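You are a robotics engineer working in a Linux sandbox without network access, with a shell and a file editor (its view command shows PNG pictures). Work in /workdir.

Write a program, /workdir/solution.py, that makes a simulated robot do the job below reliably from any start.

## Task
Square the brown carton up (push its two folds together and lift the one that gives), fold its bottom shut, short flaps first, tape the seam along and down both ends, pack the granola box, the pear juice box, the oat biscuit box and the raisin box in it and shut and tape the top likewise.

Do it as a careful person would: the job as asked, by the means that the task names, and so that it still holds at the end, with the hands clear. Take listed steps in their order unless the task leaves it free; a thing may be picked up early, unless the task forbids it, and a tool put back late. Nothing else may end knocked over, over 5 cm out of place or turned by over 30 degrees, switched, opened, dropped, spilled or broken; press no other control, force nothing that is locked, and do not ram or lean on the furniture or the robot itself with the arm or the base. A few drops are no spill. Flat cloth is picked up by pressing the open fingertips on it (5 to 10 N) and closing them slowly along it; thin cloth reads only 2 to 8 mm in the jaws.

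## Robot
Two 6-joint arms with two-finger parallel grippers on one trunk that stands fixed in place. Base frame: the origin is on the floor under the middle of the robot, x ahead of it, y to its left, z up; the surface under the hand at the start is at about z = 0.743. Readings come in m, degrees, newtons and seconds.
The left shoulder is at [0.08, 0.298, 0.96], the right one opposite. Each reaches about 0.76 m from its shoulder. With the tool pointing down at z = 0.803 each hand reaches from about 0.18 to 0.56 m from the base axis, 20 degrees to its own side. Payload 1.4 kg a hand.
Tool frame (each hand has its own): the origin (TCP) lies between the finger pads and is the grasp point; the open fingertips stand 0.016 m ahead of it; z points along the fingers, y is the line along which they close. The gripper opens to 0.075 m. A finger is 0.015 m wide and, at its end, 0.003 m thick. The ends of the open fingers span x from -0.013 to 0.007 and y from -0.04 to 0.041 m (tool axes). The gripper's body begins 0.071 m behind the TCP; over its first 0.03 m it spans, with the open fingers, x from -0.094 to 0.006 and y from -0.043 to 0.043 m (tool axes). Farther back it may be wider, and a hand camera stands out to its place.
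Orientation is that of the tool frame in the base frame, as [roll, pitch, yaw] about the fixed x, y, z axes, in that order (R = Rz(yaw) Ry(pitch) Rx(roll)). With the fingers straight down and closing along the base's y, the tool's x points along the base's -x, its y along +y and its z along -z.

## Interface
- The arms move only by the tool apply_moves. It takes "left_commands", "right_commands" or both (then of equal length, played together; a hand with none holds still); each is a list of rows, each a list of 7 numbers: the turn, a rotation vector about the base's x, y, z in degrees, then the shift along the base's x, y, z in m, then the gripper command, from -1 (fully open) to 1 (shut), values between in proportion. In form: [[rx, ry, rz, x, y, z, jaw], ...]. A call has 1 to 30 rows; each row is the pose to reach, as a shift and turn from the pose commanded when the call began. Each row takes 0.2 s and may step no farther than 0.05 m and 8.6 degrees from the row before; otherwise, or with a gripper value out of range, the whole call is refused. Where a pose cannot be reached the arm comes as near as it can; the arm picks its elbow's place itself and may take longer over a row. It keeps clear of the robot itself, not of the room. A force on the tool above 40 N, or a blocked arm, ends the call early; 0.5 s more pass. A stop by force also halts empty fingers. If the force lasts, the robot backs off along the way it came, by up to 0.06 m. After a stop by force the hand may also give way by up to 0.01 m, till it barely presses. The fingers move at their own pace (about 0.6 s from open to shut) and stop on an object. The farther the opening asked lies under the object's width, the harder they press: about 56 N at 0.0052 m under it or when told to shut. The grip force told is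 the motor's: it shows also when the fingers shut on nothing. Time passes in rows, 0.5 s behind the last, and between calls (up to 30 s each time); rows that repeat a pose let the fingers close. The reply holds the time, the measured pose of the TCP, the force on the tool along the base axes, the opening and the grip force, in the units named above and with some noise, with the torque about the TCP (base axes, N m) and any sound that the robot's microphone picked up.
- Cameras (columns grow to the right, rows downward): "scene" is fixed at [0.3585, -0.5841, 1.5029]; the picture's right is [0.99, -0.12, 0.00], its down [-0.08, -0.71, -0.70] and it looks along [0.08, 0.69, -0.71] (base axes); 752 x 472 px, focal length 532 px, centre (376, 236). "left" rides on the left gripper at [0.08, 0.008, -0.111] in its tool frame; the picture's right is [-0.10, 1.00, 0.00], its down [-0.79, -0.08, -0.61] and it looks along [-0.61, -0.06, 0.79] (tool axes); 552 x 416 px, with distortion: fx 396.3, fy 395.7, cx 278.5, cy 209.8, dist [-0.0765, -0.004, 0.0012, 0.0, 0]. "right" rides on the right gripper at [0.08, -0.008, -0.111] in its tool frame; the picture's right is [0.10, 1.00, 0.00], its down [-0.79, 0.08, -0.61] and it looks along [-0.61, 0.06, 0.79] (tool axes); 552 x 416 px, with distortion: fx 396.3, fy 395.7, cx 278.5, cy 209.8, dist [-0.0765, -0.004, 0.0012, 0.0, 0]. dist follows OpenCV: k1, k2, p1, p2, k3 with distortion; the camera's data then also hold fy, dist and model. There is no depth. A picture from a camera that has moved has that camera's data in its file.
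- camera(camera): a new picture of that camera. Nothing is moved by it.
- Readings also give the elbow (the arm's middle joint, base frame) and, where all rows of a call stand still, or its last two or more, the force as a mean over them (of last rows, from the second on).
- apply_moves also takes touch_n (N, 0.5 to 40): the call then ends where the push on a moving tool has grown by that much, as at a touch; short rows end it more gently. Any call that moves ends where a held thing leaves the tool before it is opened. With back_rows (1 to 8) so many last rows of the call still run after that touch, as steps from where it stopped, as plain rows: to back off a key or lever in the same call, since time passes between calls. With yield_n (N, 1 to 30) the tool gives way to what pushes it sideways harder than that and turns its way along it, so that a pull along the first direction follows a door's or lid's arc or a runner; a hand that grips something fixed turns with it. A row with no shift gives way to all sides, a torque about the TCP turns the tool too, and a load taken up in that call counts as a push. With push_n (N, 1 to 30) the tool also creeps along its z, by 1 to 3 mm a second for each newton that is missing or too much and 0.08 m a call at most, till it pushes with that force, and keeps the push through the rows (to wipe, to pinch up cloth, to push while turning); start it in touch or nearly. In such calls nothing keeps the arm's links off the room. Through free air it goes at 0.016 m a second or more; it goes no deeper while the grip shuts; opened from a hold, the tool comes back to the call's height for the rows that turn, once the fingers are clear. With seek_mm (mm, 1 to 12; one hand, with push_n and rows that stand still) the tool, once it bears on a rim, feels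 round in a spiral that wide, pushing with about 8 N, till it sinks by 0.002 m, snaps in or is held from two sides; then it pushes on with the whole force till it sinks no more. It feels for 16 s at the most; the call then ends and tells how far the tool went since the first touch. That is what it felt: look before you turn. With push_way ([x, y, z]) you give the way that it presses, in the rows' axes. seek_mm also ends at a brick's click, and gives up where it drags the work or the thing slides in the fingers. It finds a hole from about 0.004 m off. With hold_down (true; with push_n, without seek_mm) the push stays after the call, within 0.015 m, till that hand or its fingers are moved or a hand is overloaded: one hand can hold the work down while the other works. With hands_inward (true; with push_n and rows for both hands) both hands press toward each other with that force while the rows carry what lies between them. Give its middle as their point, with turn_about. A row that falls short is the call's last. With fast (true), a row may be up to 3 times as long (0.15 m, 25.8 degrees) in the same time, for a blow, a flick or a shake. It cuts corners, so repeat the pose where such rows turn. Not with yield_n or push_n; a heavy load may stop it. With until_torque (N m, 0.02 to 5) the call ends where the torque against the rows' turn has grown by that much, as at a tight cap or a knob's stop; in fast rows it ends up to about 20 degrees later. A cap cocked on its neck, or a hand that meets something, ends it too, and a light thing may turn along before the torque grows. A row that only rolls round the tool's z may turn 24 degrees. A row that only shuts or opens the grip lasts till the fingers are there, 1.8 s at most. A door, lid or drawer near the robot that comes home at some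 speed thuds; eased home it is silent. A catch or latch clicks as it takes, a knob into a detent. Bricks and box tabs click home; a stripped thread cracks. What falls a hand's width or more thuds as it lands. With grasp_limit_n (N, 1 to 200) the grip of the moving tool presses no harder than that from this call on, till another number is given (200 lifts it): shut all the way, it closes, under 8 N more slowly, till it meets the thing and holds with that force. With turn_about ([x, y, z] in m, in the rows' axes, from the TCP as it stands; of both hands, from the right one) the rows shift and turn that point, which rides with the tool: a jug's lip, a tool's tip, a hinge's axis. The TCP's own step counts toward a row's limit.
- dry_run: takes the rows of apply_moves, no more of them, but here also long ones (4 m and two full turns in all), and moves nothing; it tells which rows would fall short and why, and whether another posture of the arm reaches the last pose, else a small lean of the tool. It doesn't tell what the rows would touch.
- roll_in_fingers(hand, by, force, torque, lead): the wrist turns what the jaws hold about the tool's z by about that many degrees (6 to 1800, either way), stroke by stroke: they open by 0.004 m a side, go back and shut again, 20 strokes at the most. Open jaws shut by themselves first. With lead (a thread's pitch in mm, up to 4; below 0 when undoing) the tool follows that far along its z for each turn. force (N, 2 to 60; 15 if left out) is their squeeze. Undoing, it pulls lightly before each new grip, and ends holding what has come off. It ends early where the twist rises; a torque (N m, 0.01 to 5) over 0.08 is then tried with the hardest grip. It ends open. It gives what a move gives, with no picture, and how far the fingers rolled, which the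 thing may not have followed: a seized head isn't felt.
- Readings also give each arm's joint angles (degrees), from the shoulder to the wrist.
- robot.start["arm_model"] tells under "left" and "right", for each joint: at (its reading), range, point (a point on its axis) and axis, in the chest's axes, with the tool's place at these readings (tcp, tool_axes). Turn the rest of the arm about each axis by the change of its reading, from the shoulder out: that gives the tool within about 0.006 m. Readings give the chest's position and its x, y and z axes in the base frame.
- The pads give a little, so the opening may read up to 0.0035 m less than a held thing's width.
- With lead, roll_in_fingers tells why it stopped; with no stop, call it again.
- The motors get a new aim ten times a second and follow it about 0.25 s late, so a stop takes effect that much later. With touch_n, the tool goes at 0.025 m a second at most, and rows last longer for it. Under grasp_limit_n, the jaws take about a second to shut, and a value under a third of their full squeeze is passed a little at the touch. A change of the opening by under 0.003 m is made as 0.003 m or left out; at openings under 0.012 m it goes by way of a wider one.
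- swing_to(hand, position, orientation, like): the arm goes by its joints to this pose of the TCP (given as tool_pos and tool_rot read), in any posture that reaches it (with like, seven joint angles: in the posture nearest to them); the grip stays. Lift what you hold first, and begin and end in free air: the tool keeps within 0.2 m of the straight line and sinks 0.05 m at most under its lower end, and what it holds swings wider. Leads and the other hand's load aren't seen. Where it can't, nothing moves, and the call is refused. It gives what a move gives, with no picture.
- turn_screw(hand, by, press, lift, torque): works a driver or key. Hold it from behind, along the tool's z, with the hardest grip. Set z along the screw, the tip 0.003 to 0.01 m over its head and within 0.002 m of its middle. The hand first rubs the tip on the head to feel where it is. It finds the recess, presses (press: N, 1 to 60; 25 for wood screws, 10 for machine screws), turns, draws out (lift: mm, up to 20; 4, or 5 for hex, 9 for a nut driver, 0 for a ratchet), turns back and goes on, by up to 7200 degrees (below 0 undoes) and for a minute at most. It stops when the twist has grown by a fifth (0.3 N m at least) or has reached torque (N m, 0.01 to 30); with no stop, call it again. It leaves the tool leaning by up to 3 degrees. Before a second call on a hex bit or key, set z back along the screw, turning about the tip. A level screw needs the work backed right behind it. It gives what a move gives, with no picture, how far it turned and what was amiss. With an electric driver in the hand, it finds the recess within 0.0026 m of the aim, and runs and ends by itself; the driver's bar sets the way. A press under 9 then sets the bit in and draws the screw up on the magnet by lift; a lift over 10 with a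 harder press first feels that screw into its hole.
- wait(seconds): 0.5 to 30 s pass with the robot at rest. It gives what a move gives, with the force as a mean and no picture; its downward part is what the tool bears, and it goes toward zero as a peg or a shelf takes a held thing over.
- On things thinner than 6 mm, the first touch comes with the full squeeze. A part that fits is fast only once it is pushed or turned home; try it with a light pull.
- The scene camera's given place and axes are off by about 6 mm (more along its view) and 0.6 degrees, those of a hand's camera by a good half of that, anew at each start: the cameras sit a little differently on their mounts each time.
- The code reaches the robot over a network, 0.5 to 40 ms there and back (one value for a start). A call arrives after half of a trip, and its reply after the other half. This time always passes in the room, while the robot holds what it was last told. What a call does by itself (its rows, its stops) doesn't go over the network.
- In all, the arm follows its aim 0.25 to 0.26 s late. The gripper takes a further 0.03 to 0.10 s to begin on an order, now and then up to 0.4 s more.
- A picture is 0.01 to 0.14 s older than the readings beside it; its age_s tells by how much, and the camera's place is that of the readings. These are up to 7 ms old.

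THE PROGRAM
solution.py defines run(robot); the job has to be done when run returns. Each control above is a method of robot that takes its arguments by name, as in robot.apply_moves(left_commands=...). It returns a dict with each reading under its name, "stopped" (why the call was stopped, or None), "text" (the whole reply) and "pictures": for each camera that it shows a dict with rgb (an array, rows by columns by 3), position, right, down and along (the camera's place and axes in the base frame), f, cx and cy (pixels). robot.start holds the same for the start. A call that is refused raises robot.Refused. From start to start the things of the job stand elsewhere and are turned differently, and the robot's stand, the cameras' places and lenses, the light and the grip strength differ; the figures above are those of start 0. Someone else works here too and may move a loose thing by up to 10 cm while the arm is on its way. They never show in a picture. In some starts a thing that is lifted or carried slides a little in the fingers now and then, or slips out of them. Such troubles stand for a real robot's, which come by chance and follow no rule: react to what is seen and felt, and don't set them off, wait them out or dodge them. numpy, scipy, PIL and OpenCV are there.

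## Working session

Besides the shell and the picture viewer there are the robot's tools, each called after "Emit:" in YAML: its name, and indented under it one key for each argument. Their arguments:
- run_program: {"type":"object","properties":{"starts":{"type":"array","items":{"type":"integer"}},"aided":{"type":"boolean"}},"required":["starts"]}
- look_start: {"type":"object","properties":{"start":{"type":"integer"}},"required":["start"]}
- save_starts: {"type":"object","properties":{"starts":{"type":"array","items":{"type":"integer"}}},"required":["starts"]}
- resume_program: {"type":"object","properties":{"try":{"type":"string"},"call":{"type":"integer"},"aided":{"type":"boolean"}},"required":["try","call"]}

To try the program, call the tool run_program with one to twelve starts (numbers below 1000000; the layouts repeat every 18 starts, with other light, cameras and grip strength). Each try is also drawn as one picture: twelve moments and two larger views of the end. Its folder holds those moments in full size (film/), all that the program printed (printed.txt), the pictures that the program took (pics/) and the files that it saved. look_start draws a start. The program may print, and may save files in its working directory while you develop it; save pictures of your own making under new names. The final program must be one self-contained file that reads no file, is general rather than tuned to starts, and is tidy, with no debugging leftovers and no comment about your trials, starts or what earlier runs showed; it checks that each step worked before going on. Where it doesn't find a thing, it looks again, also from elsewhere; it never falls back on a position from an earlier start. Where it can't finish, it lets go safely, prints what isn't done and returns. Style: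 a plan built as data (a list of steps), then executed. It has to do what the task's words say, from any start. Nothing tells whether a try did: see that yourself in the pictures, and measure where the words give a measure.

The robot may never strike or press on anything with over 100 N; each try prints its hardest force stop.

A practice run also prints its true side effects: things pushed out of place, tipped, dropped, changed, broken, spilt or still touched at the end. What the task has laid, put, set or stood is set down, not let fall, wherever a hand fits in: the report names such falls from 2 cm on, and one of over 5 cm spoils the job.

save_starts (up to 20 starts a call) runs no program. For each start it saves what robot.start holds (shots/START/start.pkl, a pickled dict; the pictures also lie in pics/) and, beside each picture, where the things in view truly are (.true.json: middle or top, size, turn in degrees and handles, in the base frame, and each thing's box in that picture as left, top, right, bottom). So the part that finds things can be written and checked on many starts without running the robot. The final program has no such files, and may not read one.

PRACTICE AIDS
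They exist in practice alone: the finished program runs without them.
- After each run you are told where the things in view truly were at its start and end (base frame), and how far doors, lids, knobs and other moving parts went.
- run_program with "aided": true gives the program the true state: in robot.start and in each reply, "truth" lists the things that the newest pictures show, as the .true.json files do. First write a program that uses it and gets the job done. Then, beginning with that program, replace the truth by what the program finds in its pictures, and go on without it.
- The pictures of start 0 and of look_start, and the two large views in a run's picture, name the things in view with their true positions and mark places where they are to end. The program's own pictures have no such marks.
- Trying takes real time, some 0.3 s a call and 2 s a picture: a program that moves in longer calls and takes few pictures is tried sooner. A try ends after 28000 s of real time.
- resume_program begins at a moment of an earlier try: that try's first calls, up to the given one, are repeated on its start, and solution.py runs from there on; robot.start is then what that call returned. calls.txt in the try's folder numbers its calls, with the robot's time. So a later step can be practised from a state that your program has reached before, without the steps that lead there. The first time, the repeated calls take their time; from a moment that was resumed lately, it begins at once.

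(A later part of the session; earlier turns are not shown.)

```bash
cd /workdir && cat src/c_*.py src/d_*.py
```

```text
# ---------------------------------------------------------------- pictures

# Outlines of the two fingers in the left hand's picture, shut and fully open.
FINGERS_SHUT = np.array([[(283, 160), (268, 205), (190, 315), (185, 350), (292, 350)],
                         [(283, 160), (298, 205), (378, 315), (392, 350), (288, 350)]])
FINGERS_OPEN = np.array([[(175, 180), (148, 215), (40, 325), (25, 350), (182, 350)],
                         [(387, 160), (420, 200), (530, 290), (552, 350), (405, 350)]])
TO_TONES = np.array([[0.35, 0.45, 0.2], [1, -1, 0], [0, 1, -1]], np.float32)


class View:
    """A picture with its camera. Its tones are logarithms: brightness, red over green, green over blue."""

    def __init__(self, camera, picture, opening=0.0, balls=None):
        self.camera, self.balls = camera, balls
        self.place = vec(*picture['position'])
        self.axes = unit(np.array([picture[k] for k in ('right', 'down', 'along')], float)).T
        self.focal = vec(picture['f'], picture.get('fy', picture['f']))
        self.middle = vec(picture['cx'], picture['cy']) - 0.5
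        self.k1, self.k2 = picture.get('dist', (0, 0))[:2]
        smooth = cv2.GaussianBlur(np.asarray(picture['rgb'], np.float32), (0, 0), 0.8)
        self.tones = np.log(smooth + 10) @ TO_TONES.T
        self.free = np.ones(smooth.shape[:2], np.uint8)
        if camera in SIDE:
            self.free[342:] = 0
            for finger in FINGERS_SHUT + (FINGERS_OPEN - FINGERS_SHUT) * opening / FULL_OPENING:
                outline = np.int32([(278 + (u - 278) * SIDE[camera], v) for u, v in finger])
                cv2.fillPoly(self.free, [outline], 0)
                cv2.polylines(self.free, [outline], True, 0, 26)

    def pose(self, error):
        """The camera's place and axes with an error (turn, shift; in its own axes) taken into account."""
        pivot = vec(0, -0.005, 0.137) * (self.camera in SIDE)
        axes = self.axes @ from_rotvec(error[:3])
        return self.place + self.axes @ (pivot + error[3:]) - axes @ pivot, axes

    def correct(self, error):
        self.place, self.axes = self.pose(error)

    def ignore(self, panels):
        for outline in np.int32(np.clip(self.project(panels), -9999, 9999)):
            cv2.fillPoly(self.free, [outline], 0)

    def project(self, points, error=None):
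        place, axes = (self.place, self.axes) if error is None else self.pose(error)
        local = (points - place) @ axes
        xy = local[..., :2] / np.maximum(local[..., 2:], 0.01)
        r = np.minimum(np.sum(xy ** 2, axis=-1, keepdims=True), 2.5)
        return self.middle + self.focal * xy * (1 + self.k1 * r + self.k2 * r * r)

    def at_height(self, pixels, z):
        """Where the rays through pixels meet a level plane."""
        xy = seen = (pixels - self.middle) / self.focal
        for _ in range(4):
            r = np.sum(xy ** 2, axis=-1, keepdims=True)
            xy = seen / (1 + self.k1 * r + self.k2 * r * r)
        rays = xy @ self.axes[:, :2].T + self.axes[:, 2]
        return self.place + rays * (z - self.place[2]) / np.minimum(rays[..., 2:], -0.02)

    def shows(self, points):
        """Which points lie in the picture and are not hidden by the robot."""
        flat = points.reshape(-1, 3)
        u, v = np.rint(np.clip(self.project(flat), -9, 9999)).astype(int).T
        rows, columns = self.free.shape
        shown = (u > 2) & (v > 2) & (u < columns - 3) & (v < rows - 3)
        shown[shown] = self.free[v[shown], u[shown]]
        if self.balls is not None:
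            rays, centres = flat[shown] - self.place, self.balls[:, :3] - self.place
            length = np.linalg.norm(rays, axis=1, keepdims=True)
            along = rays / length @ centres.T
            hit = np.sum(centres ** 2, axis=1) - along ** 2 < (self.balls[:, 3] + 0.012) ** 2
            shown[shown] = ~np.any(hit & (along > 0) & (along < length), axis=1)
        return shown.reshape(points.shape[:-1])


def sample(image, pixels):
    return cv2.remap(image, np.float32(pixels), None, cv2.INTER_LINEAR, borderMode=cv2.BORDER_REPLICATE)


def panel(corner, side, other_side):
    return np.array([corner, corner + side, corner + side + other_side, corner + other_side])


def behind(panels, eye, points, margin=0.004):
    """Which points are hidden from the eye by one of the rectangular panels."""
    corner, a, b = panels[:, 0], panels[:, 1] - panels[:, 0], panels[:, 3] - panels[:, 0]
    normal, rays = np.cross(a, b), points - eye
    share = np.sum((corner - eye) * normal, axis=1) / (rays @ normal.T + 1e-15)
    hit = eye + rays[:, None] * share[..., None] - corner
    inside = [np.abs(np.sum(hit * side, axis=-1) / np.sum(side * side, axis=-1) - 0.5) < 0.5 for side in (a, b)]
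    ahead = (1 - share) * np.linalg.norm(rays, axis=1, keepdims=True) > margin
    return np.any(inside[0] & inside[1] & (share > 0) & ahead, axis=1)


class Edges:
    """Short pieces of the panels' edges that a view shows, each with the steps in tone found across it."""

    def __init__(self, view, panels, error, likeness, reach):
        self.view = view
        starts, ends = panels.reshape(-1, 3), np.roll(panels, -1, axis=1).reshape(-1, 3)
        length = np.linalg.norm(view.project(starts, error) - view.project(ends, error), axis=1)
        count = np.clip(np.rint(length / 20), 1, 9).astype(int) * (length > 7)
        edge = np.repeat(np.arange(len(count)), count)
        share = np.concatenate([(np.arange(n) + 0.5) / max(n, 1) for n in count])
        spread = share[:, None] + np.linspace(-0.4, 0.4, 7) / count[edge, None]
        points = starts[edge, None] + (ends - starts)[edge, None] * spread[..., None]
        moved = copy.copy(view)
        moved.correct(error)
        probes = points[:, ::3].reshape(-1, 3)
        seen = (moved.shows(probes) & ~behind(panels, moved.place, probes)).reshape(-1, 3).all(axis=1)
        middles = points[:, 3]
        twin = np.triu(np.linalg.norm(middles[:, None] - middles, axis=-1) < 0.003, 1)
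        seen &= ~np.any(twin & seen[:, None], axis=0)
        self.edge, self.share = edge[seen], share[seen]
        self.normal, self.found, self.weight = np.zeros((0, 2)), np.zeros((0, 4)), np.zeros((0, 4))
        if seen.any():
            self.search(moved.project(points[seen]), moved.project(panels.mean(axis=1))[self.edge // 4], likeness, reach)

    def search(self, pixels, inner, likeness, reach):
        way = pixels[:, -1] - pixels[:, 0]
        normal = way[:, ::-1] * (1, -1) / np.linalg.norm(way, axis=1, keepdims=True)
        self.normal = normal * np.where(np.sum(normal * (pixels[:, 3] - inner), axis=1) < 0, -1, 1)[:, None]
        offsets = np.arange(-reach - 4, reach + 5)
        grid = (pixels[:, :, None] + self.normal[:, None, None] * offsets[:, None]).reshape(-1, len(offsets), 2)
        tones = sample(self.view.tones, grid).reshape(len(pixels), 7, -1, 3).mean(axis=1)
        free = sample(self.view.free, grid).reshape(len(pixels), 7, -1).min(axis=1)[:, 4:-4]
        step = np.linalg.norm((tones[:, 4:-2] + tones[:, 5:-1] - tones[:, 2:-4] - tones[:, 1:-5]) * (0.5, 1, 1), axis=-1)
        before, here, after = step[:, :-2], step[:, 1:-1], step[:, 2:]
        weight = (here > before) * (here >= after) * free * here ** 2 / (here ** 2 + 0.16 ** 2)
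        weight = weight * (0.15 + 0.85 * likeness(tones[:, 1:-7]))
        exact = offsets[4:-4] + np.clip(0.5 * (after - before) / np.maximum(2 * here - before - after, 1e-6), -0.5, 0.5)
        best = np.argsort(-weight, axis=1)[:, :4]
        self.weight = np.take_along_axis(weight, best, axis=1)
        self.found = np.take_along_axis(exact, best, axis=1) + np.sum(pixels[:, 3] * self.normal, axis=1, keepdims=True)

    def expected(self, panels, error):
        start, end = panels.reshape(-1, 3)[self.edge], np.roll(panels, -1, axis=1).reshape(-1, 3)[self.edge]
        return np.sum(self.view.project(start + (end - start) * self.share[:, None], error) * self.normal, axis=1)


@dataclass
class Fit:
    values: np.ndarray      # the model's parameters
    errors: np.ndarray      # the pose error of each view
    support: float          # the share of the expected edges that were found
    evidence: float         # how many pieces of edge were found


def agree(slopes, found, weight, trials, blurs):
    """Pull trial solutions toward the nearest steps in tone; gives the best one and how well each piece fits."""
    for blur in blurs:
        miss = found - (trials @ slopes.T)[..., None]
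        match = weight * np.exp(-0.5 * (miss / blur) ** 2)
        total = match.sum(axis=-1)
        score = np.log(0.25 + np.minimum(total, 1)).sum(axis=1) - 0.5 * np.sum(trials ** 2, axis=1)
        keep = np.argsort(-score)[:24]
        trust = match[keep] / (0.25 + total[keep, :, None]) / blur ** 2
        normal = (slopes.T * trust.sum(axis=-1)[:, None]) @ slopes + np.eye(slopes.shape[1])
        trials = np.linalg.solve(normal, (np.sum(trust * found, axis=-1) @ slopes)[..., None])[..., 0]
    return trials[0], np.minimum(total[keep[0]], 1)


def fit_model(views, model, start, doubt, view_doubt, likeness):
    """Fit model(values) -> panels to the edges in views, along with the views' own pose errors.

    doubt is the standard deviation of each value; view_doubt maps unit unknowns to the views' errors.
    """
    count = len(start)
    scale = linalg.block_diag(np.diag(doubt), view_doubt)
    origin = np.r_[start, np.zeros(6 * len(views))]
    nudges = np.r_[np.asarray(doubt) * 0.01 + 1e-9, np.tile(np.repeat([0.01, 1e-4], 3), len(views))]
    unknown, match = np.zeros(scale.shape[1]), np.zeros(1)
    for reach, tries, blurs in ((36, 500, (9, 8, 7, 6, 5, 4, 3, 2.5, 2, 2)), (14, 60, (5, 4, 3, 2, 1.5, 1.5)),
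                                (5, 0, (2, 1.5, 1.5))):
        x = origin + scale @ unknown
        panels, errors = model(x[:count]), x[count:].reshape(-1, 6)
        edges = [Edges(view, panels, error, likeness, reach) for view, error in zip(views, errors)]
        now = [e.expected(panels, error) for e, error in zip(edges, errors)]
        if sum(map(len, now)) < 4:
            return Fit(x[:count], errors, 0.0, 0.0)
        nudged = [model(x[:count] + nudge) for nudge in np.diag(nudges[:count])]
        by_value = np.vstack([np.array([e.expected(p, error) - n for p in nudged]).T
                              for e, error, n in zip(edges, errors, now)])
        by_error = linalg.block_diag(*[np.array([e.expected(panels, error + d) - n for d in np.diag(nudges[-6:])]).T
                                       for e, error, n in zip(edges, errors, now)])
        slopes = np.hstack([by_value, by_error]) / nudges @ scale
        found = np.vstack([e.found for e in edges]) + (slopes @ unknown - np.concatenate(now))[:, None]
        scatter = np.random.default_rng(0).normal(0, reach / 36, (tries, len(unknown)))
        unknown, match = agree(slopes, found, np.vstack([e.weight for e in edges]),
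                               np.vstack([unknown, unknown + scatter]), blurs)
    x = origin + scale @ unknown
    return Fit(x[:count], x[count:].reshape(-1, 6), float(match.mean()), float(match.sum()))

# ---------------------------------------------------------------- the things and how they look

LENGTH, WIDTH, HEIGHT, FLAP = 0.244, 0.174, 0.101, 0.085     # the carton, between its creases
CARD = 0.0035
TABLE_SIZE = vec(0.7, 1.2, 0.2)
FLAT, GUN, LEAFLET = 'flat carton', 'tape gun', 'leaflet'
BOXES = ['granola box', 'pear juice box', 'oat biscuit box', 'raisin box']
SIZE = {'granola box': vec(0.095, 0.055, 0.036), 'pear juice box': vec(0.09, 0.05, 0.036),
        'oat biscuit box': vec(0.10, 0.052, 0.03), 'raisin box': vec(0.07, 0.048, 0.024),
        FLAT: vec(0.41, 0.27, 0.013), GUN: vec(0.307, 0.125, 0.058), LEAFLET: vec(0.42, 0.193, 0.265)}
# Parts of the gun as it lies on its side: x runs from the handle to the head, y toward the roll.
HANDLE, HANDLE_SIZE = vec(-0.09, -0.0185, 0.029), vec(0.125, 0.022, 0.026)
ROLL, ROLL_RADIUS, HUB_RADIUS = vec(0.032, 0.0075, 0.029), 0.055, 0.037
ROLLER, ROLLER_RADIUS = vec(0.141, -0.05, 0.029), 0.0125
# Lowest and highest tones, measured from the tone of the table.
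COLOUR = {'table': [(-0.45, -0.06, -0.075), (0.3, 0.075, 0.1)],
          'card': [(-1.9, 0.08, 0.05), (0.0, 0.36, 0.5)],
          FLAT: [(-0.85, 0.11, 0.12), (-0.1, 0.27, 0.38)],
          GUN: [(-2, 0.29, -0.16), (0.3, 2, 0.15)],
          'granola box': [(-2, 0.2, 0.66), (0.3, 0.6, 2)],
          'pear juice box': [(-2, -1, 0.1), (0.3, -0.16, 2)],
          'oat biscuit box': [(-2, -1, -1), (0.3, -0.15, -0.32)],
          'raisin box': [(-2, 0.22, -1.2), (0.3, 1.2, -0.24)]}


def looks_like(name, tones):
    low, high = COLOUR[name]
    return np.all((tones > low) & (tones < high), axis=-1)


def cuboid(block):
    """The top and the four sides of a block."""
    x, y, z = (block.R * block.size).T
    low = block.centre - (x + y + z) / 2
    return np.array([panel(low + z, x, y), panel(low, x, z), panel(low, y, z), panel(low + y, x, z), panel(low + x, y, z)])


def rim(centre, radius):
    """A level circle, made of narrow panels."""
    corners = [centre + 1.01 * radius * Rz(a)[:, 0] for a in np.linspace(0, 360, 17)]
    return np.array([panel(a, b - a, 0.0005 * np.cross(UP, unit(b - a))) for a, b in zip(corners, corners[1:])])


@dataclass
class Thing:
    """Something that lies on the table; place is the middle of its underside."""
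    name: str
    place: np.ndarray
    yaw: float

    def at(self, local):
        return self.place + local @ Rz(self.yaw).T

    def blocks(self):
        size, R = SIZE[self.name], Rz(self.yaw)
        if self.name == GUN:
            return [Block(self.at(HANDLE), R, HANDLE_SIZE), Block(self.at(ROLL), R, vec(0.1, 0.1, 0.058)),
                    Block(self.at(ROLLER + vec(-0.025, 0.015, 0)), R, vec(0.075, 0.055, 0.058))]
        if self.name == LEAFLET:
            return [Block(self.at(vec(0, -0.02, 0.13)), R @ Rx(-30), vec(0.42, 0.01, 0.305)),
                    Block(self.at(vec(0, 0.04, 0.07)), R, vec(0.36, 0.11, 0.14))]
        return [Block(self.at(UP * size / 2), R, size)]

    def panels(self):
        if self.name == FLAT:
            return self.at(np.array([panel(vec(-0.205, -0.132, 0.007), vec(0.166, 0, 0.005), 0.264 * EY),
                                     panel(vec(-0.033, -0.1355, 0.013), 0.236 * EX, 0.271 * EY)]))
        if self.name == LEAFLET:
            return self.at(panel(vec(-0.21, -0.0965, 0.003), 0.42 * EX, vec(0, 0.153, 0.26)))[None]
        if self.name == GUN:
            rims = [rim(self.at(ROLL + 0.025 * UP), radius) for radius in (ROLL_RADIUS, HUB_RADIUS)]
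            return np.concatenate([cuboid(self.blocks()[0]), *rims])
        return cuboid(self.blocks()[0])

    def covers(self, points, margin=0.0):
        """Which points of the plan lie on the thing's coloured parts."""
        local = ((points - self.place) @ Rz(self.yaw))[..., :2]
        if self.name == GUN:
            return (np.all(np.abs(local - HANDLE[:2]) < HANDLE_SIZE[:2] / 2 + 0.005 + margin, axis=-1)
                    | (np.linalg.norm(local - ROLL[:2], axis=-1) < HUB_RADIUS + margin))
        return np.all(np.abs(local) < SIZE[self.name][:2] / 2 + margin, axis=-1)


CELL = 0.005
GRID = np.stack(np.meshgrid(np.arange(-0.1, 1.15, CELL), np.arange(-1.0, 0.9, CELL), 0.0, indexing='ij'), axis=-1)[:, :, 0]


def top_view(views, name, z):
    """For each cell of the plan at height z, the share of the views that see a colour there, and their number."""
    cells = GRID + z * UP
    votes, count = np.zeros((2, *GRID.shape[:2]), np.float32)
    for view in views:
        shown = view.shows(cells)
        votes += shown * looks_like(name, sample(view.tones, view.project(cells)))
        count += shown
    return votes / np.maximum(count, 1), count


def best_overlay(name, inside, around, z, yaws):
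    """The thing laid where its outline best separates the map `inside` from the map `around`."""
    half = int(np.linalg.norm(SIZE[name][:2]) / 2 / CELL) + 6
    local = GRID[:2 * half + 1, :2 * half + 1] - GRID[half, half]
    results = []
    for yaw in yaws:
        thing = Thing(name, ZERO, yaw)
        body = thing.covers(local)
        border = thing.covers(local, 0.025) & ~body
        score = (cv2.filter2D(inside, -1, np.float32(body / body.sum() - 0.5 * border / border.sum()))
                 + cv2.filter2D(around, -1, np.float32(0.5 * border / border.sum() - 0.5 * body / body.sum())))
        results.append((score.max(), Thing(name, GRID.reshape(-1, 3)[score.argmax()] + z * UP, yaw)))
    return max(results, key=lambda result: result[0])


def gun_overlay(views, z):
    return best_overlay(GUN, top_view(views, GUN, z + 0.047)[0], top_view(views, 'table', z + 0.047)[0], z, range(0, 360, 6))


def table_top(evidence, z):
    """The table's outline, laid where it holds the most evidence of being table."""
    marks, results = np.arange(-1.5, 1.5, 0.01), []
    for yaw in range(-50, 51):
        plan = np.histogram2d(*(GRID.reshape(-1, 3) @ Rz(yaw)).T[:2], marks, weights=evidence.ravel())[0]
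        held = cv2.blur(plan, [round(100 * side) for side in TABLE_SIZE[1::-1]])
        middle = vec(*marks[list(np.unravel_index(held.argmax(), held.shape))], z - TABLE_SIZE[2] / 2)
        results.append((held.max(), Block(Rz(yaw) @ middle, Rz(yaw), TABLE_SIZE)))
    return max(results, key=lambda result: result[0])[1]


def patches(view, name, z):
    """Patches of a box's colour that lie on the table: (area, pixel, whether all of it is in view), largest first."""
    mask = cv2.morphologyEx(np.uint8(looks_like(name, view.tones)) * view.free, cv2.MORPH_OPEN, np.ones((2, 2)))
    count, labels = cv2.connectedComponents(cv2.dilate(mask, np.ones((11, 11))))
    found, table = [], looks_like('table', view.tones)
    for label in np.argsort(-np.bincount(labels[mask > 0], minlength=count))[:min(count - 1, 6)]:
        hull = cv2.convexHull(np.argwhere((labels == label) & (mask > 0))[:, ::-1])[:, 0]
        ground = view.at_height(hull, z)
        area = cv2.contourArea(np.float32(ground[:, :2]))
        ring = ground.mean(axis=0) + np.array([Rz(a)[:, 0] for a in range(0, 360, 10)]) * 0.085
        on_table = sample(np.uint8(table), view.project(ring)[None])[0][view.shows(ring)]
        if 0.0006 < area < 0.016 and on_table.sum() > 0.25 * len(on_table) and ground[:, 0].mean() < 0.95:
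            whole = view.shows(view.at_height(hull + 3 * np.sign(hull - hull.mean(axis=0)), z)).all()
            found.append((area, (hull.min(axis=0) + hull.max(axis=0)) / 2, whole))
    return sorted(found, key=lambda patch: -patch[0])


class Eyes:
    """The three cameras, with what has been learnt of their colour cast and their pose errors."""

    def __init__(self):
        self.white = {camera: np.zeros(3, np.float32) for camera in ('scene', *SIDE)}
        self.error = {camera: np.zeros(6) for camera in self.white}

    def adjust(self, view):
        view.tones -= self.white[view.camera]
        view.correct(self.error[view.camera])
        return view

    @staticmethod
    def doubt(views, shared=0.0):
        """Each view's pose is a little off on its own; `shared` adds the error that a camera has in all its views."""
        own = [np.repeat((1.6, 0.003) if view.camera in SIDE else (0.15, 0.002), 3) for view in views]
        columns = [np.diag(np.concatenate(own))]
        for camera in sorted({view.camera for view in views}) if shared else ():
            size = shared * np.repeat((3.0, 0.002) if camera in SIDE else (0.45, 0.0045), 3)
            columns.append(np.vstack([np.diag(size) * (view.camera == camera) for view in views]))
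        return np.hstack(columns)

    def learn_white(self, views, z):
        cells = GRID[80:170:2, 100:260:2].reshape(-1, 3) + z * UP
        for camera in self.white:
            tones = np.vstack([sample(view.tones, view.project(cells)[None])[0][view.shows(cells)]
                               for view in views if view.camera == camera])
            if len(tones) > 100:
                low, high = np.percentile(tones[:, 0], (78, 96))
                self.white[camera] = np.median(tones[(tones[:, 0] >= low) & (tones[:, 0] <= high)], axis=0)
        for view in views:
            view.tones -= self.white[view.camera]

    def align_on_boxes(self, views, z):
        """Rough places of the boxes, and rough errors of the views, from the middles of their colours."""
        sightings = [(i, name, *found[0][1:]) for i, view in enumerate(views) for name in BOXES
                     if (found := patches(view, name, z + 0.02))]
        names = [name for name in BOXES if any(s[1] == name for s in sightings)]
        first = [np.median([views[i].at_height(pixel, z + 0.02)[:2] for i, n, pixel, _ in sightings if n == name], axis=0)
                 for name in names]
        doubt = self.doubt(views, 1.0)

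        def split(x):
            return (dict(zip(names, np.c_[x[doubt.shape[1]:].reshape(-1, 2), [z] * len(names)])),
                    (doubt @ x[:doubt.shape[1]]).reshape(-1, 6))

        def misses(x):
            places, errors = split(x)
            off = np.array([(views[i].project(places[name] + 0.02 * UP, errors[i]) - pixel) / (4 if whole else 20)
                            for i, name, pixel, whole in sightings]).ravel()
            return np.r_[off / (1 + off ** 2 / 4) ** 0.35, x[:doubt.shape[1]]]

        start = np.r_[np.zeros(doubt.shape[1]), np.ravel(first)]
        return split(optimize.least_squares(misses, start, x_scale='jac', max_nfev=15).x)

    def fit_things(self, views, things, spread=(0.01, 4.0), rise=0.001, shared=0.0):
        """Things moved to where their edges are seen; they rise or sink together."""
        def moved(x):
            return [Thing(t.name, t.place + vec(dx, dy, x[0]), t.yaw + turn)
                    for t, (dx, dy, turn) in zip(things, x[1:].reshape(-1, 3))]

        fit = fit_model(views, lambda x: np.concatenate([t.panels() for t in moved(x)]), np.zeros(1 + 3 * len(things)),
                        [rise] + [spread[0], spread[0], spread[1]] * len(things), self.doubt(views, shared),
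                        lambda tones: ~looks_like('table', np.maximum(tones, (-0.4, -9, -9))))
        return moved(fit.values), fit

    def best_of(self, views, guesses, spread):
        results = [self.fit_things(views, [guess], spread) for guess in guesses]
        things, fit = max(results, key=lambda result: result[1].evidence * result[1].support)
        return things[0], fit

    def locate(self, views, name, z, *guesses):
        """A box or the gun, found by its colour and fitted by its edges; None where it is not seen."""
        if name == GUN:
            guesses += gun_overlay(views, z)[1:]
        else:
            seen = [view.at_height(pixel, z + 0.02) for view in views for _, pixel, _ in patches(view, name, z + 0.02)[:2]]
            places = [p for i, p in enumerate(seen) if all(norm(p - earlier) > 0.012 for earlier in seen[:i])]
            guesses += tuple(Thing(name, p - 0.02 * UP, yaw) for p in places for yaw in range(0, 180, 30))
        if guesses:
            thing, fit = self.best_of(views, guesses, (0.008, 8))
            print('   locate', name, len(guesses), round(fit.support, 2), round(fit.evidence))
            if fit.support > 0.45 and fit.evidence > 5:
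                return thing
        return None

    def survey(self, views, z):
        """Everything on the table, and the table's outline; learns the cameras' errors on the way."""
        self.learn_white(views, z)
        places, rough = self.align_on_boxes(views, z)
        for view, error in zip(views, rough):
            view.correct(error)
        things = []
        for name, place in places.items():
            near = sorted((v for v in views if v.shows(place)), key=lambda v: np.linalg.norm(v.place - place))[:4]
            if near:
                things.append(self.best_of(near, [Thing(name, place, yaw) for yaw in range(0, 180, 30)], (0.008, 10))[0])
        bare = top_view(views, 'table', z)[0]
        score, flat = best_overlay(FLAT, top_view(views, FLAT, z + 0.01)[0], bare, z, range(-160, 20, 4))
        if score > 0.5:
            things.append(self.best_of(views, [flat, replace(flat, yaw=flat.yaw + 180)], (0.01, 3))[0])
        if not things:
            return {}, None
        things, fit = self.fit_things(views, things, (0.005, 2), 0.006, 0.3)
        z = things[0].place[2]
        for view, error in zip(views, fit.errors):
            view.correct(error)
        for camera in self.error:
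            self.error[camera] = np.mean([e for v, e in zip(views, rough + fit.errors) if v.camera == camera], axis=0)
        bare, seen = top_view(views, 'table', z)
        score, gun = gun_overlay(views, z)
        if score > 0.58:
            things.append(self.best_of(views, [gun], (0.008, 5))[0])
        known = np.any([thing.covers(GRID, 0.0 if thing.name == FLAT else 0.03) for thing in things], axis=0)
        table = table_top(np.where(known, 0.3, (2 * bare - 1) * np.minimum(seen, 2) / 2), z)
        strange = np.float32((1 - bare) * (seen > 0) * ~known * (table.distance(GRID + table.centre * UP) < -0.015))
        score, leaflet = best_overlay(LEAFLET, strange, bare, z, heading(table.R[:, 0]) - vec(82, 90, 98))
        if score > 0.2:
            guesses = [replace(leaflet, place=leaflet.at(vec(x, y, 0))) for x in (-0.06, 0, 0.06) for y in (-0.04, 0)]
            things.append(self.best_of(views, guesses, (0.02, 5))[0])
        return {thing.name: thing for thing in things}, table
```

```bash
cd /workdir && cat src/e_*.py src/f_*.py src/j_*.py src/y_*.py
```

```text
# ---------------------------------------------------------------- the carton

WALLS = {'near': 180, 'far': 0, 'left': 90, 'right': -90}       # where each wall faces, in the carton's axes
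LONG_FLAPS = ('near', 'far')
FOLDED_FLAT = -88.0


@dataclass
class Carton:
    """The carton's own x runs across it, y along its seam and z toward the end that is being closed."""
    place: np.ndarray             # on the table, under the middle of its body
    yaw: float = 0.0              # 0 with the seam running from the robot's right to its left
    tip: float = -90.0            # 0 with that end up, -90 with it toward the robot, -180 with it down
    skew: float = FOLDED_FLAT     # 0 when it is square
    based: bool = False           # whether the other end is taped shut
    flaps: dict = field(default_factory=lambda: dict.fromkeys(WALLS, 0.0))     # 0 open, 90 shut

    @property
    def flat(self):
        return self.skew < -80

    @property
    def R(self):
        return Rz(self.yaw) @ Ry(self.tip)

    @property
    def centre(self):
        below = HEIGHT / 2 + (CARD / 2 if self.based and self.tip >= -90 else FLAP)
        across = WIDTH / 2 * cos(self.skew) + CARD / 2
        return self.place + UP * (below * abs(cos(self.tip)) + across * abs(sin(self.tip)))

    def at(self, x, y, z):
        return self.centre + turned(self.R, vec(x, y, z))

    def moved(self, by):
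        return replace(self, place=self.place + by)

    def folded(self, **angles):
        return replace(self, flaps={**self.flaps, **angles})

    def shut(self):
        return self.folded(**dict.fromkeys(WALLS, 90.0))

    def sprung(self):
        """With the long flaps as they stand when nothing holds them down."""
        return self.folded(**{name: min(self.flaps[name], 55.0) for name in LONG_FLAPS})

    def toward(self, goal, shift, turn):
        return replace(self, place=self.place + (goal.place - self.place) * shift,
                       yaw=self.yaw + (goal.yaw - self.yaw) * turn, tip=self.tip + (goal.tip - self.tip) * turn)

    def wall(self, name):
        """In the carton's axes: a wall's middle, its normal, half its breadth, and the way to its upper crease."""
        if name in LONG_FLAPS:
            side = cos(WALLS[name])
            return side * WIDTH / 2 * Rz(self.skew)[:, 0], side * EX, LENGTH / 2 * EY, HEIGHT / 2 * UP
        along, out, _ = Rz(self.skew).T
        return SIDE[name] * LENGTH / 2 * EY, SIDE[name] * out, WIDTH / 2 * along, (HEIGHT / 2 - CARD) * UP

    def on_flap(self, name, angle, radius, along=0.0):
        """A point on the outside of a flap that stands at an angle, and the flap's normal."""
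        middle, out, half, up = self.wall(name)
        normal = out * cos(angle) + UP * sin(angle)
        local = middle + up + unit(half) * along + (UP * cos(angle) - out * sin(angle)) * radius + normal * CARD / 2
        return self.centre + self.R @ local, self.R @ normal

    def panels(self):
        """For each wall: itself, its flap at the end being closed, and its other flap."""
        parts = []
        for name, angle in self.flaps.items():
            middle, out, half, up = self.wall(name)
            crease = half - 0.003 * unit(half)
            parts += [panel(middle - half - up, 2 * half, 2 * up),
                      panel(middle - crease + up, 2 * crease, FLAP * (UP * cos(angle) - out * sin(angle))),
                      panel(middle - crease - up, 2 * crease, -FLAP * (out if self.based else UP))]
        return self.centre + np.array(parts) @ self.R.T

    def blocks(self, solid=True):
        if self.flat:
            return [replace(Thing(FLAT, self.place, self.yaw - 90).blocks()[0], touchable=True)]
        blocks = [Block(self.centre, self.R, vec(WIDTH * cos(self.skew), LENGTH, HEIGHT), True)] if solid else []
        for a, b, c, d in self.panels():
            x, y = unit(b - a), unit(d - a)
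            blocks.append(Block((a + c) / 2, np.array([x, y, np.cross(x, y)]).T, vec(norm(b - a), norm(d - a), CARD), True))
        return blocks

    def half_extent(self):
        """Half the size of its footprint, across and along the seam."""
        across = HEIGHT / 2 + FLAP if self.tip == -90 else WIDTH / 2
        return vec(across, LENGTH / 2 + WIDTH / 2 * abs(sin(self.skew)), 0)

    def footprint(self):
        return Block(self.place, Rz(self.yaw), 2 * self.half_extent() + UP)

    def outline(self):
        x, y = combinations(np.linspace(-1, 1, 7), np.linspace(-1, 1, 11))
        return self.place + turned(Rz(self.yaw), vec(x, y, 0) * self.half_extent())

    def fitted(self, views, doubt, view_doubt):
        """The carton moved and folded to where its edges are seen; doubt is for place, yaw, skew and flaps."""
        def changed(x):
            return replace(self, place=self.place + x[:3], yaw=self.yaw + x[3], skew=self.skew + x[4],
                           flaps={name: angle + by for (name, angle), by in zip(self.flaps.items(), x[5:])})

        place, yaw, skew, flaps = doubt
        fit = fit_model(views, lambda x: changed(x).panels(), np.zeros(9), [place, place, 0.002, yaw, skew] + [flaps] * 4,
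                        view_doubt, lambda tones: looks_like('card', tones))
        return changed(fit.values), fit


# ---------------------------------------------------------------- the bench: what is where

NOMINAL_TABLE = 0.74
CAMERAS = ('left', 'right', 'scene')
# The stops of a look round: where the left and the right arm point, and how far the wrists are bent down.
TOUR = [(50, 45, 85), (20, 15, 85), (-10, -20, 85), (-35, -55, 85), (-60, -85, 85), (15, -55, 62), (-20, -10, 62), (-42, 30, 85)]


class Bench:
    """The robot, its eyes and what they have found."""

    def __init__(self, api):
        self.robot, self.eyes = Robot(api), Eyes()
        self.things, self.table, self.carton, self.gun_home = {}, None, None, None
        self.z = NOMINAL_TABLE
        self.last_seen = None                      # the carton as the latest pictures showed it
        self.held = {}                             # for a thing in the jaws: the hand and its grasp
        self.packed = {}                           # the boxes in the carton, in the carton's axes
        self.tape_begun = False                    # whether the strip being laid already sticks to the right end

    def imagined(self, *boxes):
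        """A copy to try things out on, with no boxes on the table but those given."""
        bench = copy.copy(self)
        bench.robot = copy.copy(self.robot)
        bench.robot.arms = {hand: copy.copy(arm) for hand, arm in self.robot.arms.items()}
        bench.things = {thing.name: thing for thing in (*self.things.values(), *boxes)
                        if thing.name not in BOXES or any(thing is box for box in boxes)}
        return bench

    def loose_boxes(self):
        return sorted((self.things[name] for name in BOXES if name in self.things),
                      key=lambda box: norm(box.place - ARM_BASE['left']))

    def from_edge(self, points):
        """How far inside the table's outline points lie."""
        return np.min(self.table.size[:2] / 2 - np.abs((points - self.table.centre) @ self.table.R)[..., :2], axis=-1)

    def free_round(self, carton, on_table=True):
        """How far a carton stays from the things on the table and from toppling off it."""
        feet = carton.place + turned(Rz(carton.yaw), direction(np.arange(0, 360, 90)) * vec(0.07, carton.half_extent()[1], 0))
        return min(self.from_edge(feet).min() + 0.01 if on_table else 1.0,
                   distance_to(self.surroundings()[1:], carton.outline() + 0.02 * UP).min())

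    def surroundings(self, *without):
        """Blocks for the table and the things on it, apart from the carton."""
        top = Block(vec(0.5, 0, self.z - 0.25), np.eye(3), vec(3, 3, 0.5), touchable=True)
        return [top] + [block for name, thing in self.things.items() if name not in without for block in thing.blocks()]

    def obstacles(self, *without):
        return self.surroundings(*without) + (self.carton.blocks() if self.carton else [])

    def view(self, camera):
        robot = self.robot
        balls = [np.c_[arm.balls(arm.q)[:2]] for hand, arm in robot.arms.items() if hand != camera]
        opening = robot.opening(camera) if camera in SIDE else 0.0
        return self.eyes.adjust(View(camera, robot.picture(camera), opening, np.vstack(balls)))

    def trust_camera(self, hand, error):
        """A hand's camera is off because the hand is: from now on, aim the hand accordingly."""
        camera_axes = np.array([[-0.10, -0.79, -0.61], [1.0, -0.08, -0.06], [0.0, -0.61, 0.79]])
        mirror = vec(1, SIDE[hand], 1)[:, None] * vec(SIDE[hand], 1, 1)
        self.robot.arms[hand].twist = from_rotvec(camera_axes * mirror @ error[:3])

    def lookout(self, hand, target, aside=0.0):
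        """A pose high above the table from which a hand's camera sees the target past its fingers."""
        azimuth = heading(target - ARM_BASE[hand]) + aside
        aims = self.robot.arms[hand].aim_at(vec(azimuth, -15, np.arange(72, 114, 3), 85, 0, 0))
        sight = unit(target - aims.p - aims.R @ CAMERA)
        return aims[np.argmax(np.sum(sight * (aims.R @ vec(-0.48, 0, 0.88)), axis=-1))]

    def resting(self, hand):
        return self.lookout(hand, vec(0.45, 0.45 * SIDE[hand], self.z))

    def tour(self, obstacles):
        """Pictures of the whole table, each time from slightly different places."""
        robot, views, aside = self.robot, [], self.robot.random.uniform(-5, 5)
        for stop, (*azimuths, wrist) in enumerate(TOUR):
            robot.travel(obstacles, 0.0, **{hand: robot.arms[hand].aim_at(vec(azimuth + aside, -8, 103, wrist, 0, 0))
                                            for hand, azimuth in zip(SIDE, azimuths)})
            views += [self.view(camera) for camera in (SIDE if stop % 4 else CAMERAS)]
        return views

    def survey(self):
        """Look the whole table over, and learn how the cameras and the hands are off."""
        self.eyes = Eyes()
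        things, self.table = self.eyes.survey(self.tour(self.obstacles()), self.z)
        missing = [name for name in (FLAT, GUN, *BOXES) if name not in things]
        if missing:
            raise Failed(f'not found: {", ".join(missing)}')
        flat = things.pop(FLAT)
        self.things, self.z, self.gun_home = things, flat.place[2], things[GUN]
        self.carton = self.last_seen = Carton(flat.place, wrap(flat.yaw + 90))
        for hand in SIDE:
            self.trust_camera(hand, self.eyes.error[hand])

    def fit_carton(self, views, guess, doubt):
        if not guess.flat:
            return guess.fitted(views, doubt, self.eyes.doubt(views))
        (flat,), fit = self.eyes.fit_things(views, [Thing(FLAT, guess.place, guess.yaw - 90)], doubt[:2])
        return replace(guess, place=flat.place, yaw=flat.yaw + 90), fit

    def glance(self, doubt, guesses=None, flaps=()):
        """Find the carton in pictures taken from where the hands are; the flaps named may stand at any angle."""
        def best(attempts, credit=1.0):
            for attempt in attempts:
                carton, fit = self.fit_carton(views, *attempt)
                results.append((credit * fit.evidence * fit.support, carton, fit))
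            return max(results, key=lambda result: result[0])[1:]

        views, results = [self.view(camera) for camera in CAMERAS], []
        guesses = (guesses or [self.carton]) + ([] if self.last_seen.tip == self.carton.tip else [self.last_seen])
        carton, fit = best((guess, doubt) for guess in guesses)
        for guess in {guess.tip: guess for guess in guesses[::-1]}.values():
            if fit.support < (0.62 if carton.flat else 0.5):
                carton, fit = best((replace(guess, place=guess.place + vec(x, y, 0), yaw=guess.yaw + turn), (0.025, 10, *doubt[2:]))
                                   for x, y, turn in itertools.product((-0.07, 0, 0.07), (-0.07, 0, 0.07), (-20, 0, 20)))
        for name in flaps:
            carton, fit = best([(carton.folded(**{name: angle}), (0.004, 1, 1, 5)) for angle in np.arange(-15.0, 91, 15)], 0.96)
        if fit.support < 0.38:
            raise Failed('the carton does not look as expected')
        self.carton = self.last_seen = replace(carton, place=carton.place * LEVEL + self.z * UP)
        for view, error in zip(views, fit.errors):
            view.correct(error)
        return views, fit

    def look(self, doubt=(0.02, 6, 2, 6), guesses=None, flaps=(), opening=FULL_OPENING):
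        """Draw both hands back and find the carton."""
        self.robot.travel(self.obstacles(), opening, **{hand: self.lookout(hand, self.carton.centre) for hand in SIDE})
        return self.glance(doubt, guesses, flaps)

    def spot(self, name, views):
        """Whether a thing is found in some pictures."""
        known = self.things[name]
        for view in views:
            view.ignore(self.carton.panels()[:0 if self.carton.flat else None])
        thing = self.eyes.locate(views, name, self.z, known)
        if thing:
            self.things[name] = Thing(name, thing.place * LEVEL + self.z * UP,
                                      known.yaw + wrap(thing.yaw - known.yaw, 360 if name == GUN else 180))
        print('   spot', name, errs_of(self))
        return thing is not None

    def search(self, name):
        """Look for a thing all over the table."""
        if not self.spot(name, self.tour(self.obstacles(name))):
            raise Failed(f'the {name} is not found')


# ---------------------------------------------------------------- picking things up and putting them down

@dataclass
class Grasp:
    """The tool's pose in the frame of the thing that it holds."""
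    p: np.ndarray
    R: np.ndarray

    def __getitem__(self, index):
        return Grasp(self.p[index], self.R[index])

    def on(self, place, yaw):
        return Aim(place + turned(Rz(yaw), self.p), Rz(yaw) @ self.R, point=ZERO)

    def in_tool(self, point):
        return (point - self.p) @ self.R


def jaws_for(name):
    """How wide the jaws read on a thing, how far they open for it and how hard they may press."""
    if name == GUN:
        return HANDLE_SIZE[1], 0.06, 200
    return SIZE[name][1] - 0.003, FULL_OPENING, 12


def load_of(name, grasp):
    """A held thing's weight, its centre of mass and the balls that cover it, in the tool frame."""
    if name == GUN:
        balls = [(ROLL, 0.06, 0.015), (ROLLER + vec(-0.016, 0.01, 0), 0.034, 0.04),
                 (HANDLE - 0.04 * EX, 0.025, 0.02), (HANDLE + 0.01 * EX, 0.025, 0.02)]
        weight, middle = 3.5, vec(0.02, 0, ROLL[2])
    else:
        length, width, height = SIZE[name]
        balls = [(vec(x * (length - height), y * (width - height), height) / 2, height / 2 + 0.002, 0.025)
                 for x in (-1, 0, 1) for y in (-1, 1)]
        weight, middle = 0.8, height / 2 * UP
    return weight, grasp.in_tool(middle), [(*grasp.in_tool(centre), radius, leeway) for centre, radius, leeway in balls]


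def lifted(aim):
    return aim.shifted(0.055 * UP - 0.01 * aim.R[..., 2])


def ease_of(bench, hand, thing, grasp):
    """The room to spare for taking a thing with a grasp, or for putting it down."""
    aim, obstacles = grasp.on(thing.place, thing.yaw), bench.obstacles(thing.name)
    return bench.robot.comfort(hand, [(aim, obstacles), (lifted(aim), obstacles)], jaws_for(thing.name)[1])


def hover_over(bench, hand, aim):
    """A pose near a grasp from which the hand's camera looks down on what is to be grasped."""
    rise, back, lean = combinations((0.07, 0.1, 0.13, 0.17, 0.21), np.arange(12) * 0.03, range(-30, 51, 10))
    aims = Aim(aim.p + rise[:, None] * UP + back[:, None] * unit(aim.R[:, 0] * LEVEL), aim.R @ Ry(lean), point=ZERO)
    sight = unit(aim.p - aims.p - aims.R @ CAMERA)
    poor = norm(sight - aims.R @ vec(-0.5, 0, 0.866)) + np.maximum(sight[:, 2] + 0.75, 0)
    spare = bench.robot.comfort(hand, [(aims, bench.obstacles())], FULL_OPENING)
    return aims[np.argmax(np.minimum(spare, ENOUGH) - 0.03 * poor - 0.05 * np.abs(rise - 0.1) - 0.02 * back)]


def look_at(bench, hand, name, aim=None):
    """Find a thing from close by; where it is not in sight, search for it."""
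    place = bench.things[name].place
    aim = aim or Aim(place + 0.03 * UP, slant(heading(place - ARM_BASE[hand]), 60))
    poses = {OTHER[hand]: bench.resting(OTHER[hand]), hand: hover_over(bench, hand, aim)}
    bench.robot.travel(bench.obstacles(), jaws_for(name)[1], **poses)
    if not bench.spot(name, [bench.view(hand), bench.view('scene')]):
        bench.search(name)
        bench.robot.travel(bench.obstacles(), jaws_for(name)[1], **poses)
    return bench.things[name]


def confirm(bench, hand, name, aim=None):
    """Make sure that a thing which a hand is about to touch still lies where the plan has it."""
    thing, seen = bench.things[name], look_at(bench, hand, name, aim)
    if norm(seen.place - thing.place) > 0.02 or abs(seen.yaw - thing.yaw) > 10:
        raise Failed(f'the {name} has been moved')
    return seen


def sits_in_jaws(bench, hand, name):
    return abs(bench.robot.opening(hand) - jaws_for(name)[0]) < 0.005


def let_go(bench, name, opening=None):
    hand, _ = bench.held.pop(name)
    bench.robot.arms[hand].carry()
    bench.robot.grip(**{hand: opening or jaws_for(name)[1]})


def pick_up(bench, hand, name, grasp):
    """Look at a thing closely, take it with a grasp and lift it off the table."""
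    robot, thing = bench.robot, bench.things[name]
    _, opening, squeeze = jaws_for(name)
    thing = confirm(bench, hand, name, grasp.on(thing.place, thing.yaw))
    aim = grasp.on(thing.place, thing.yaw)
    robot.travel(bench.obstacles(name), **{hand: lifted(aim)})
    robot.settle(hand)
    robot.move(step=0.012, **{hand: aim})
    robot.grip(squeeze, **{hand: 0.0})
    if not sits_in_jaws(bench, hand, name):
        robot.grip(**{hand: opening})
        raise Failed(f'the {name} does not sit in the jaws')
    robot.arms[hand].carry(*load_of(name, grasp))
    bench.held[name] = hand, grasp
    robot.move(step=0.02, **{hand: lifted(aim)})


def put_down(bench, hand, grasp, goal):
    """Set the held thing down as `goal` and let it go."""
    robot, aim = bench.robot, grasp.on(goal.place, goal.yaw)
    robot.travel(bench.obstacles(goal.name), pace=0.7, **{hand: lifted(aim)})
    robot.settle(hand)
    robot.move(step=0.008, rest=2, **{hand: aim.shifted(-0.002 * UP)})
    bench.things[goal.name] = goal
    let_go(bench, goal.name)
    robot.move(**{hand: lifted(aim)})


# ---------------------------------------------------------------- the plan

ATTEMPTS = 8


def back_off(bench, hand):
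    """Draw a hand out of whatever it is at, always toward more room."""
    robot = bench.robot
    obstacles = bench.surroundings(*bench.held) + (bench.carton.blocks(solid=False) if bench.carton else [])
    aims = [robot.aim(hand).shifted(ZERO)]
    ways = unit(vec(*combinations((-1, 0, 1), (-1, 0, 1), (0.1, 1))))
    for _ in range(8):
        options = aims[-1].shifted(0.025 * ways)
        spare = robot.comfort(hand, [(options, obstacles, robot.arms[OTHER[hand]].q)])
        best = np.argmax(spare + 0.01 * ways @ (UP - options.R[:, 2]) - (robot.arms[hand].joints(options)[1] < 0))
        if robot.arms[hand].joints(options[best])[1] < 0:
            break
        aims.append(options[best])
        if spare[best] > 0.055:
            break
    robot.relax(hand)
    robot.move(step=0.012, **{hand: aims})


def recover(bench):
    """After a mishap: draw back, put down what is still held, and find what has moved."""
    for hand, arm in bench.robot.arms.items():
        if not arm.weight and 0.001 < bench.robot.opening(hand) < 0.045:
            bench.robot.grip(**{hand: bench.robot.opening(hand) + 0.03})
        back_off(bench, hand)
    for name, (hand, grasp) in list(bench.held.items()):
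        if sits_in_jaws(bench, hand, name):
            put_down(bench, hand, grasp, bench.things[name])
        else:
            let_go(bench, name)
            bench.search(name)
    if bench.carton:
        unsure = [name for name, angle in bench.carton.flaps.items() if angle < 75 and not bench.carton.tip]
        bench.look(guesses=[bench.carton, bench.carton.sprung()], flaps=unsure)


def look_round(bench):
    bench.survey()


def clear_hands(bench):
    bench.robot.travel(bench.obstacles(), FULL_OPENING, **{hand: bench.resting(hand) for hand in SIDE})


PLAN = [('look the table over', look_round),
        ('square the carton up', square_up),
        ('stand it up, bottom uppermost', stand_up),
        ('fold the short bottom flaps', fold_short_flaps),
        ('fold the long bottom flaps', fold_long_flaps),
        ('tape the bottom', tape_seam),
        ('turn the carton over', turn_over),
        *(('pack a box', pack_a_box) for _ in BOXES),
        ('fold the short top flaps', fold_short_flaps),
        ('fold the long top flaps', fold_long_flaps),
        ('tape the top', tape_seam),
        ('put the tape gun back', put_gun_back),
        ('draw the hands clear', clear_hands)]


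def works(bench, what, action):
    try:
        action(bench)
    except (Failed, bench.robot.api.Refused) as mishap:
        print(f'{what}: {mishap}')
        return False
    return True


def carry_out(bench, what, action):
    for _ in range(ATTEMPTS):
        if works(bench, what, action):
            return True
        if not any(works(bench, 'recover', recover) for _ in range(3)):
            break
    return False


def run(robot):
    bench = Bench(robot)
    for i, step in enumerate(PLAN):
        if not carry_out(bench, *step):
            works(bench, *PLAN[-1])
            print('Not done:', '; '.join(what for what, _ in PLAN[i:-1]))
            return
```

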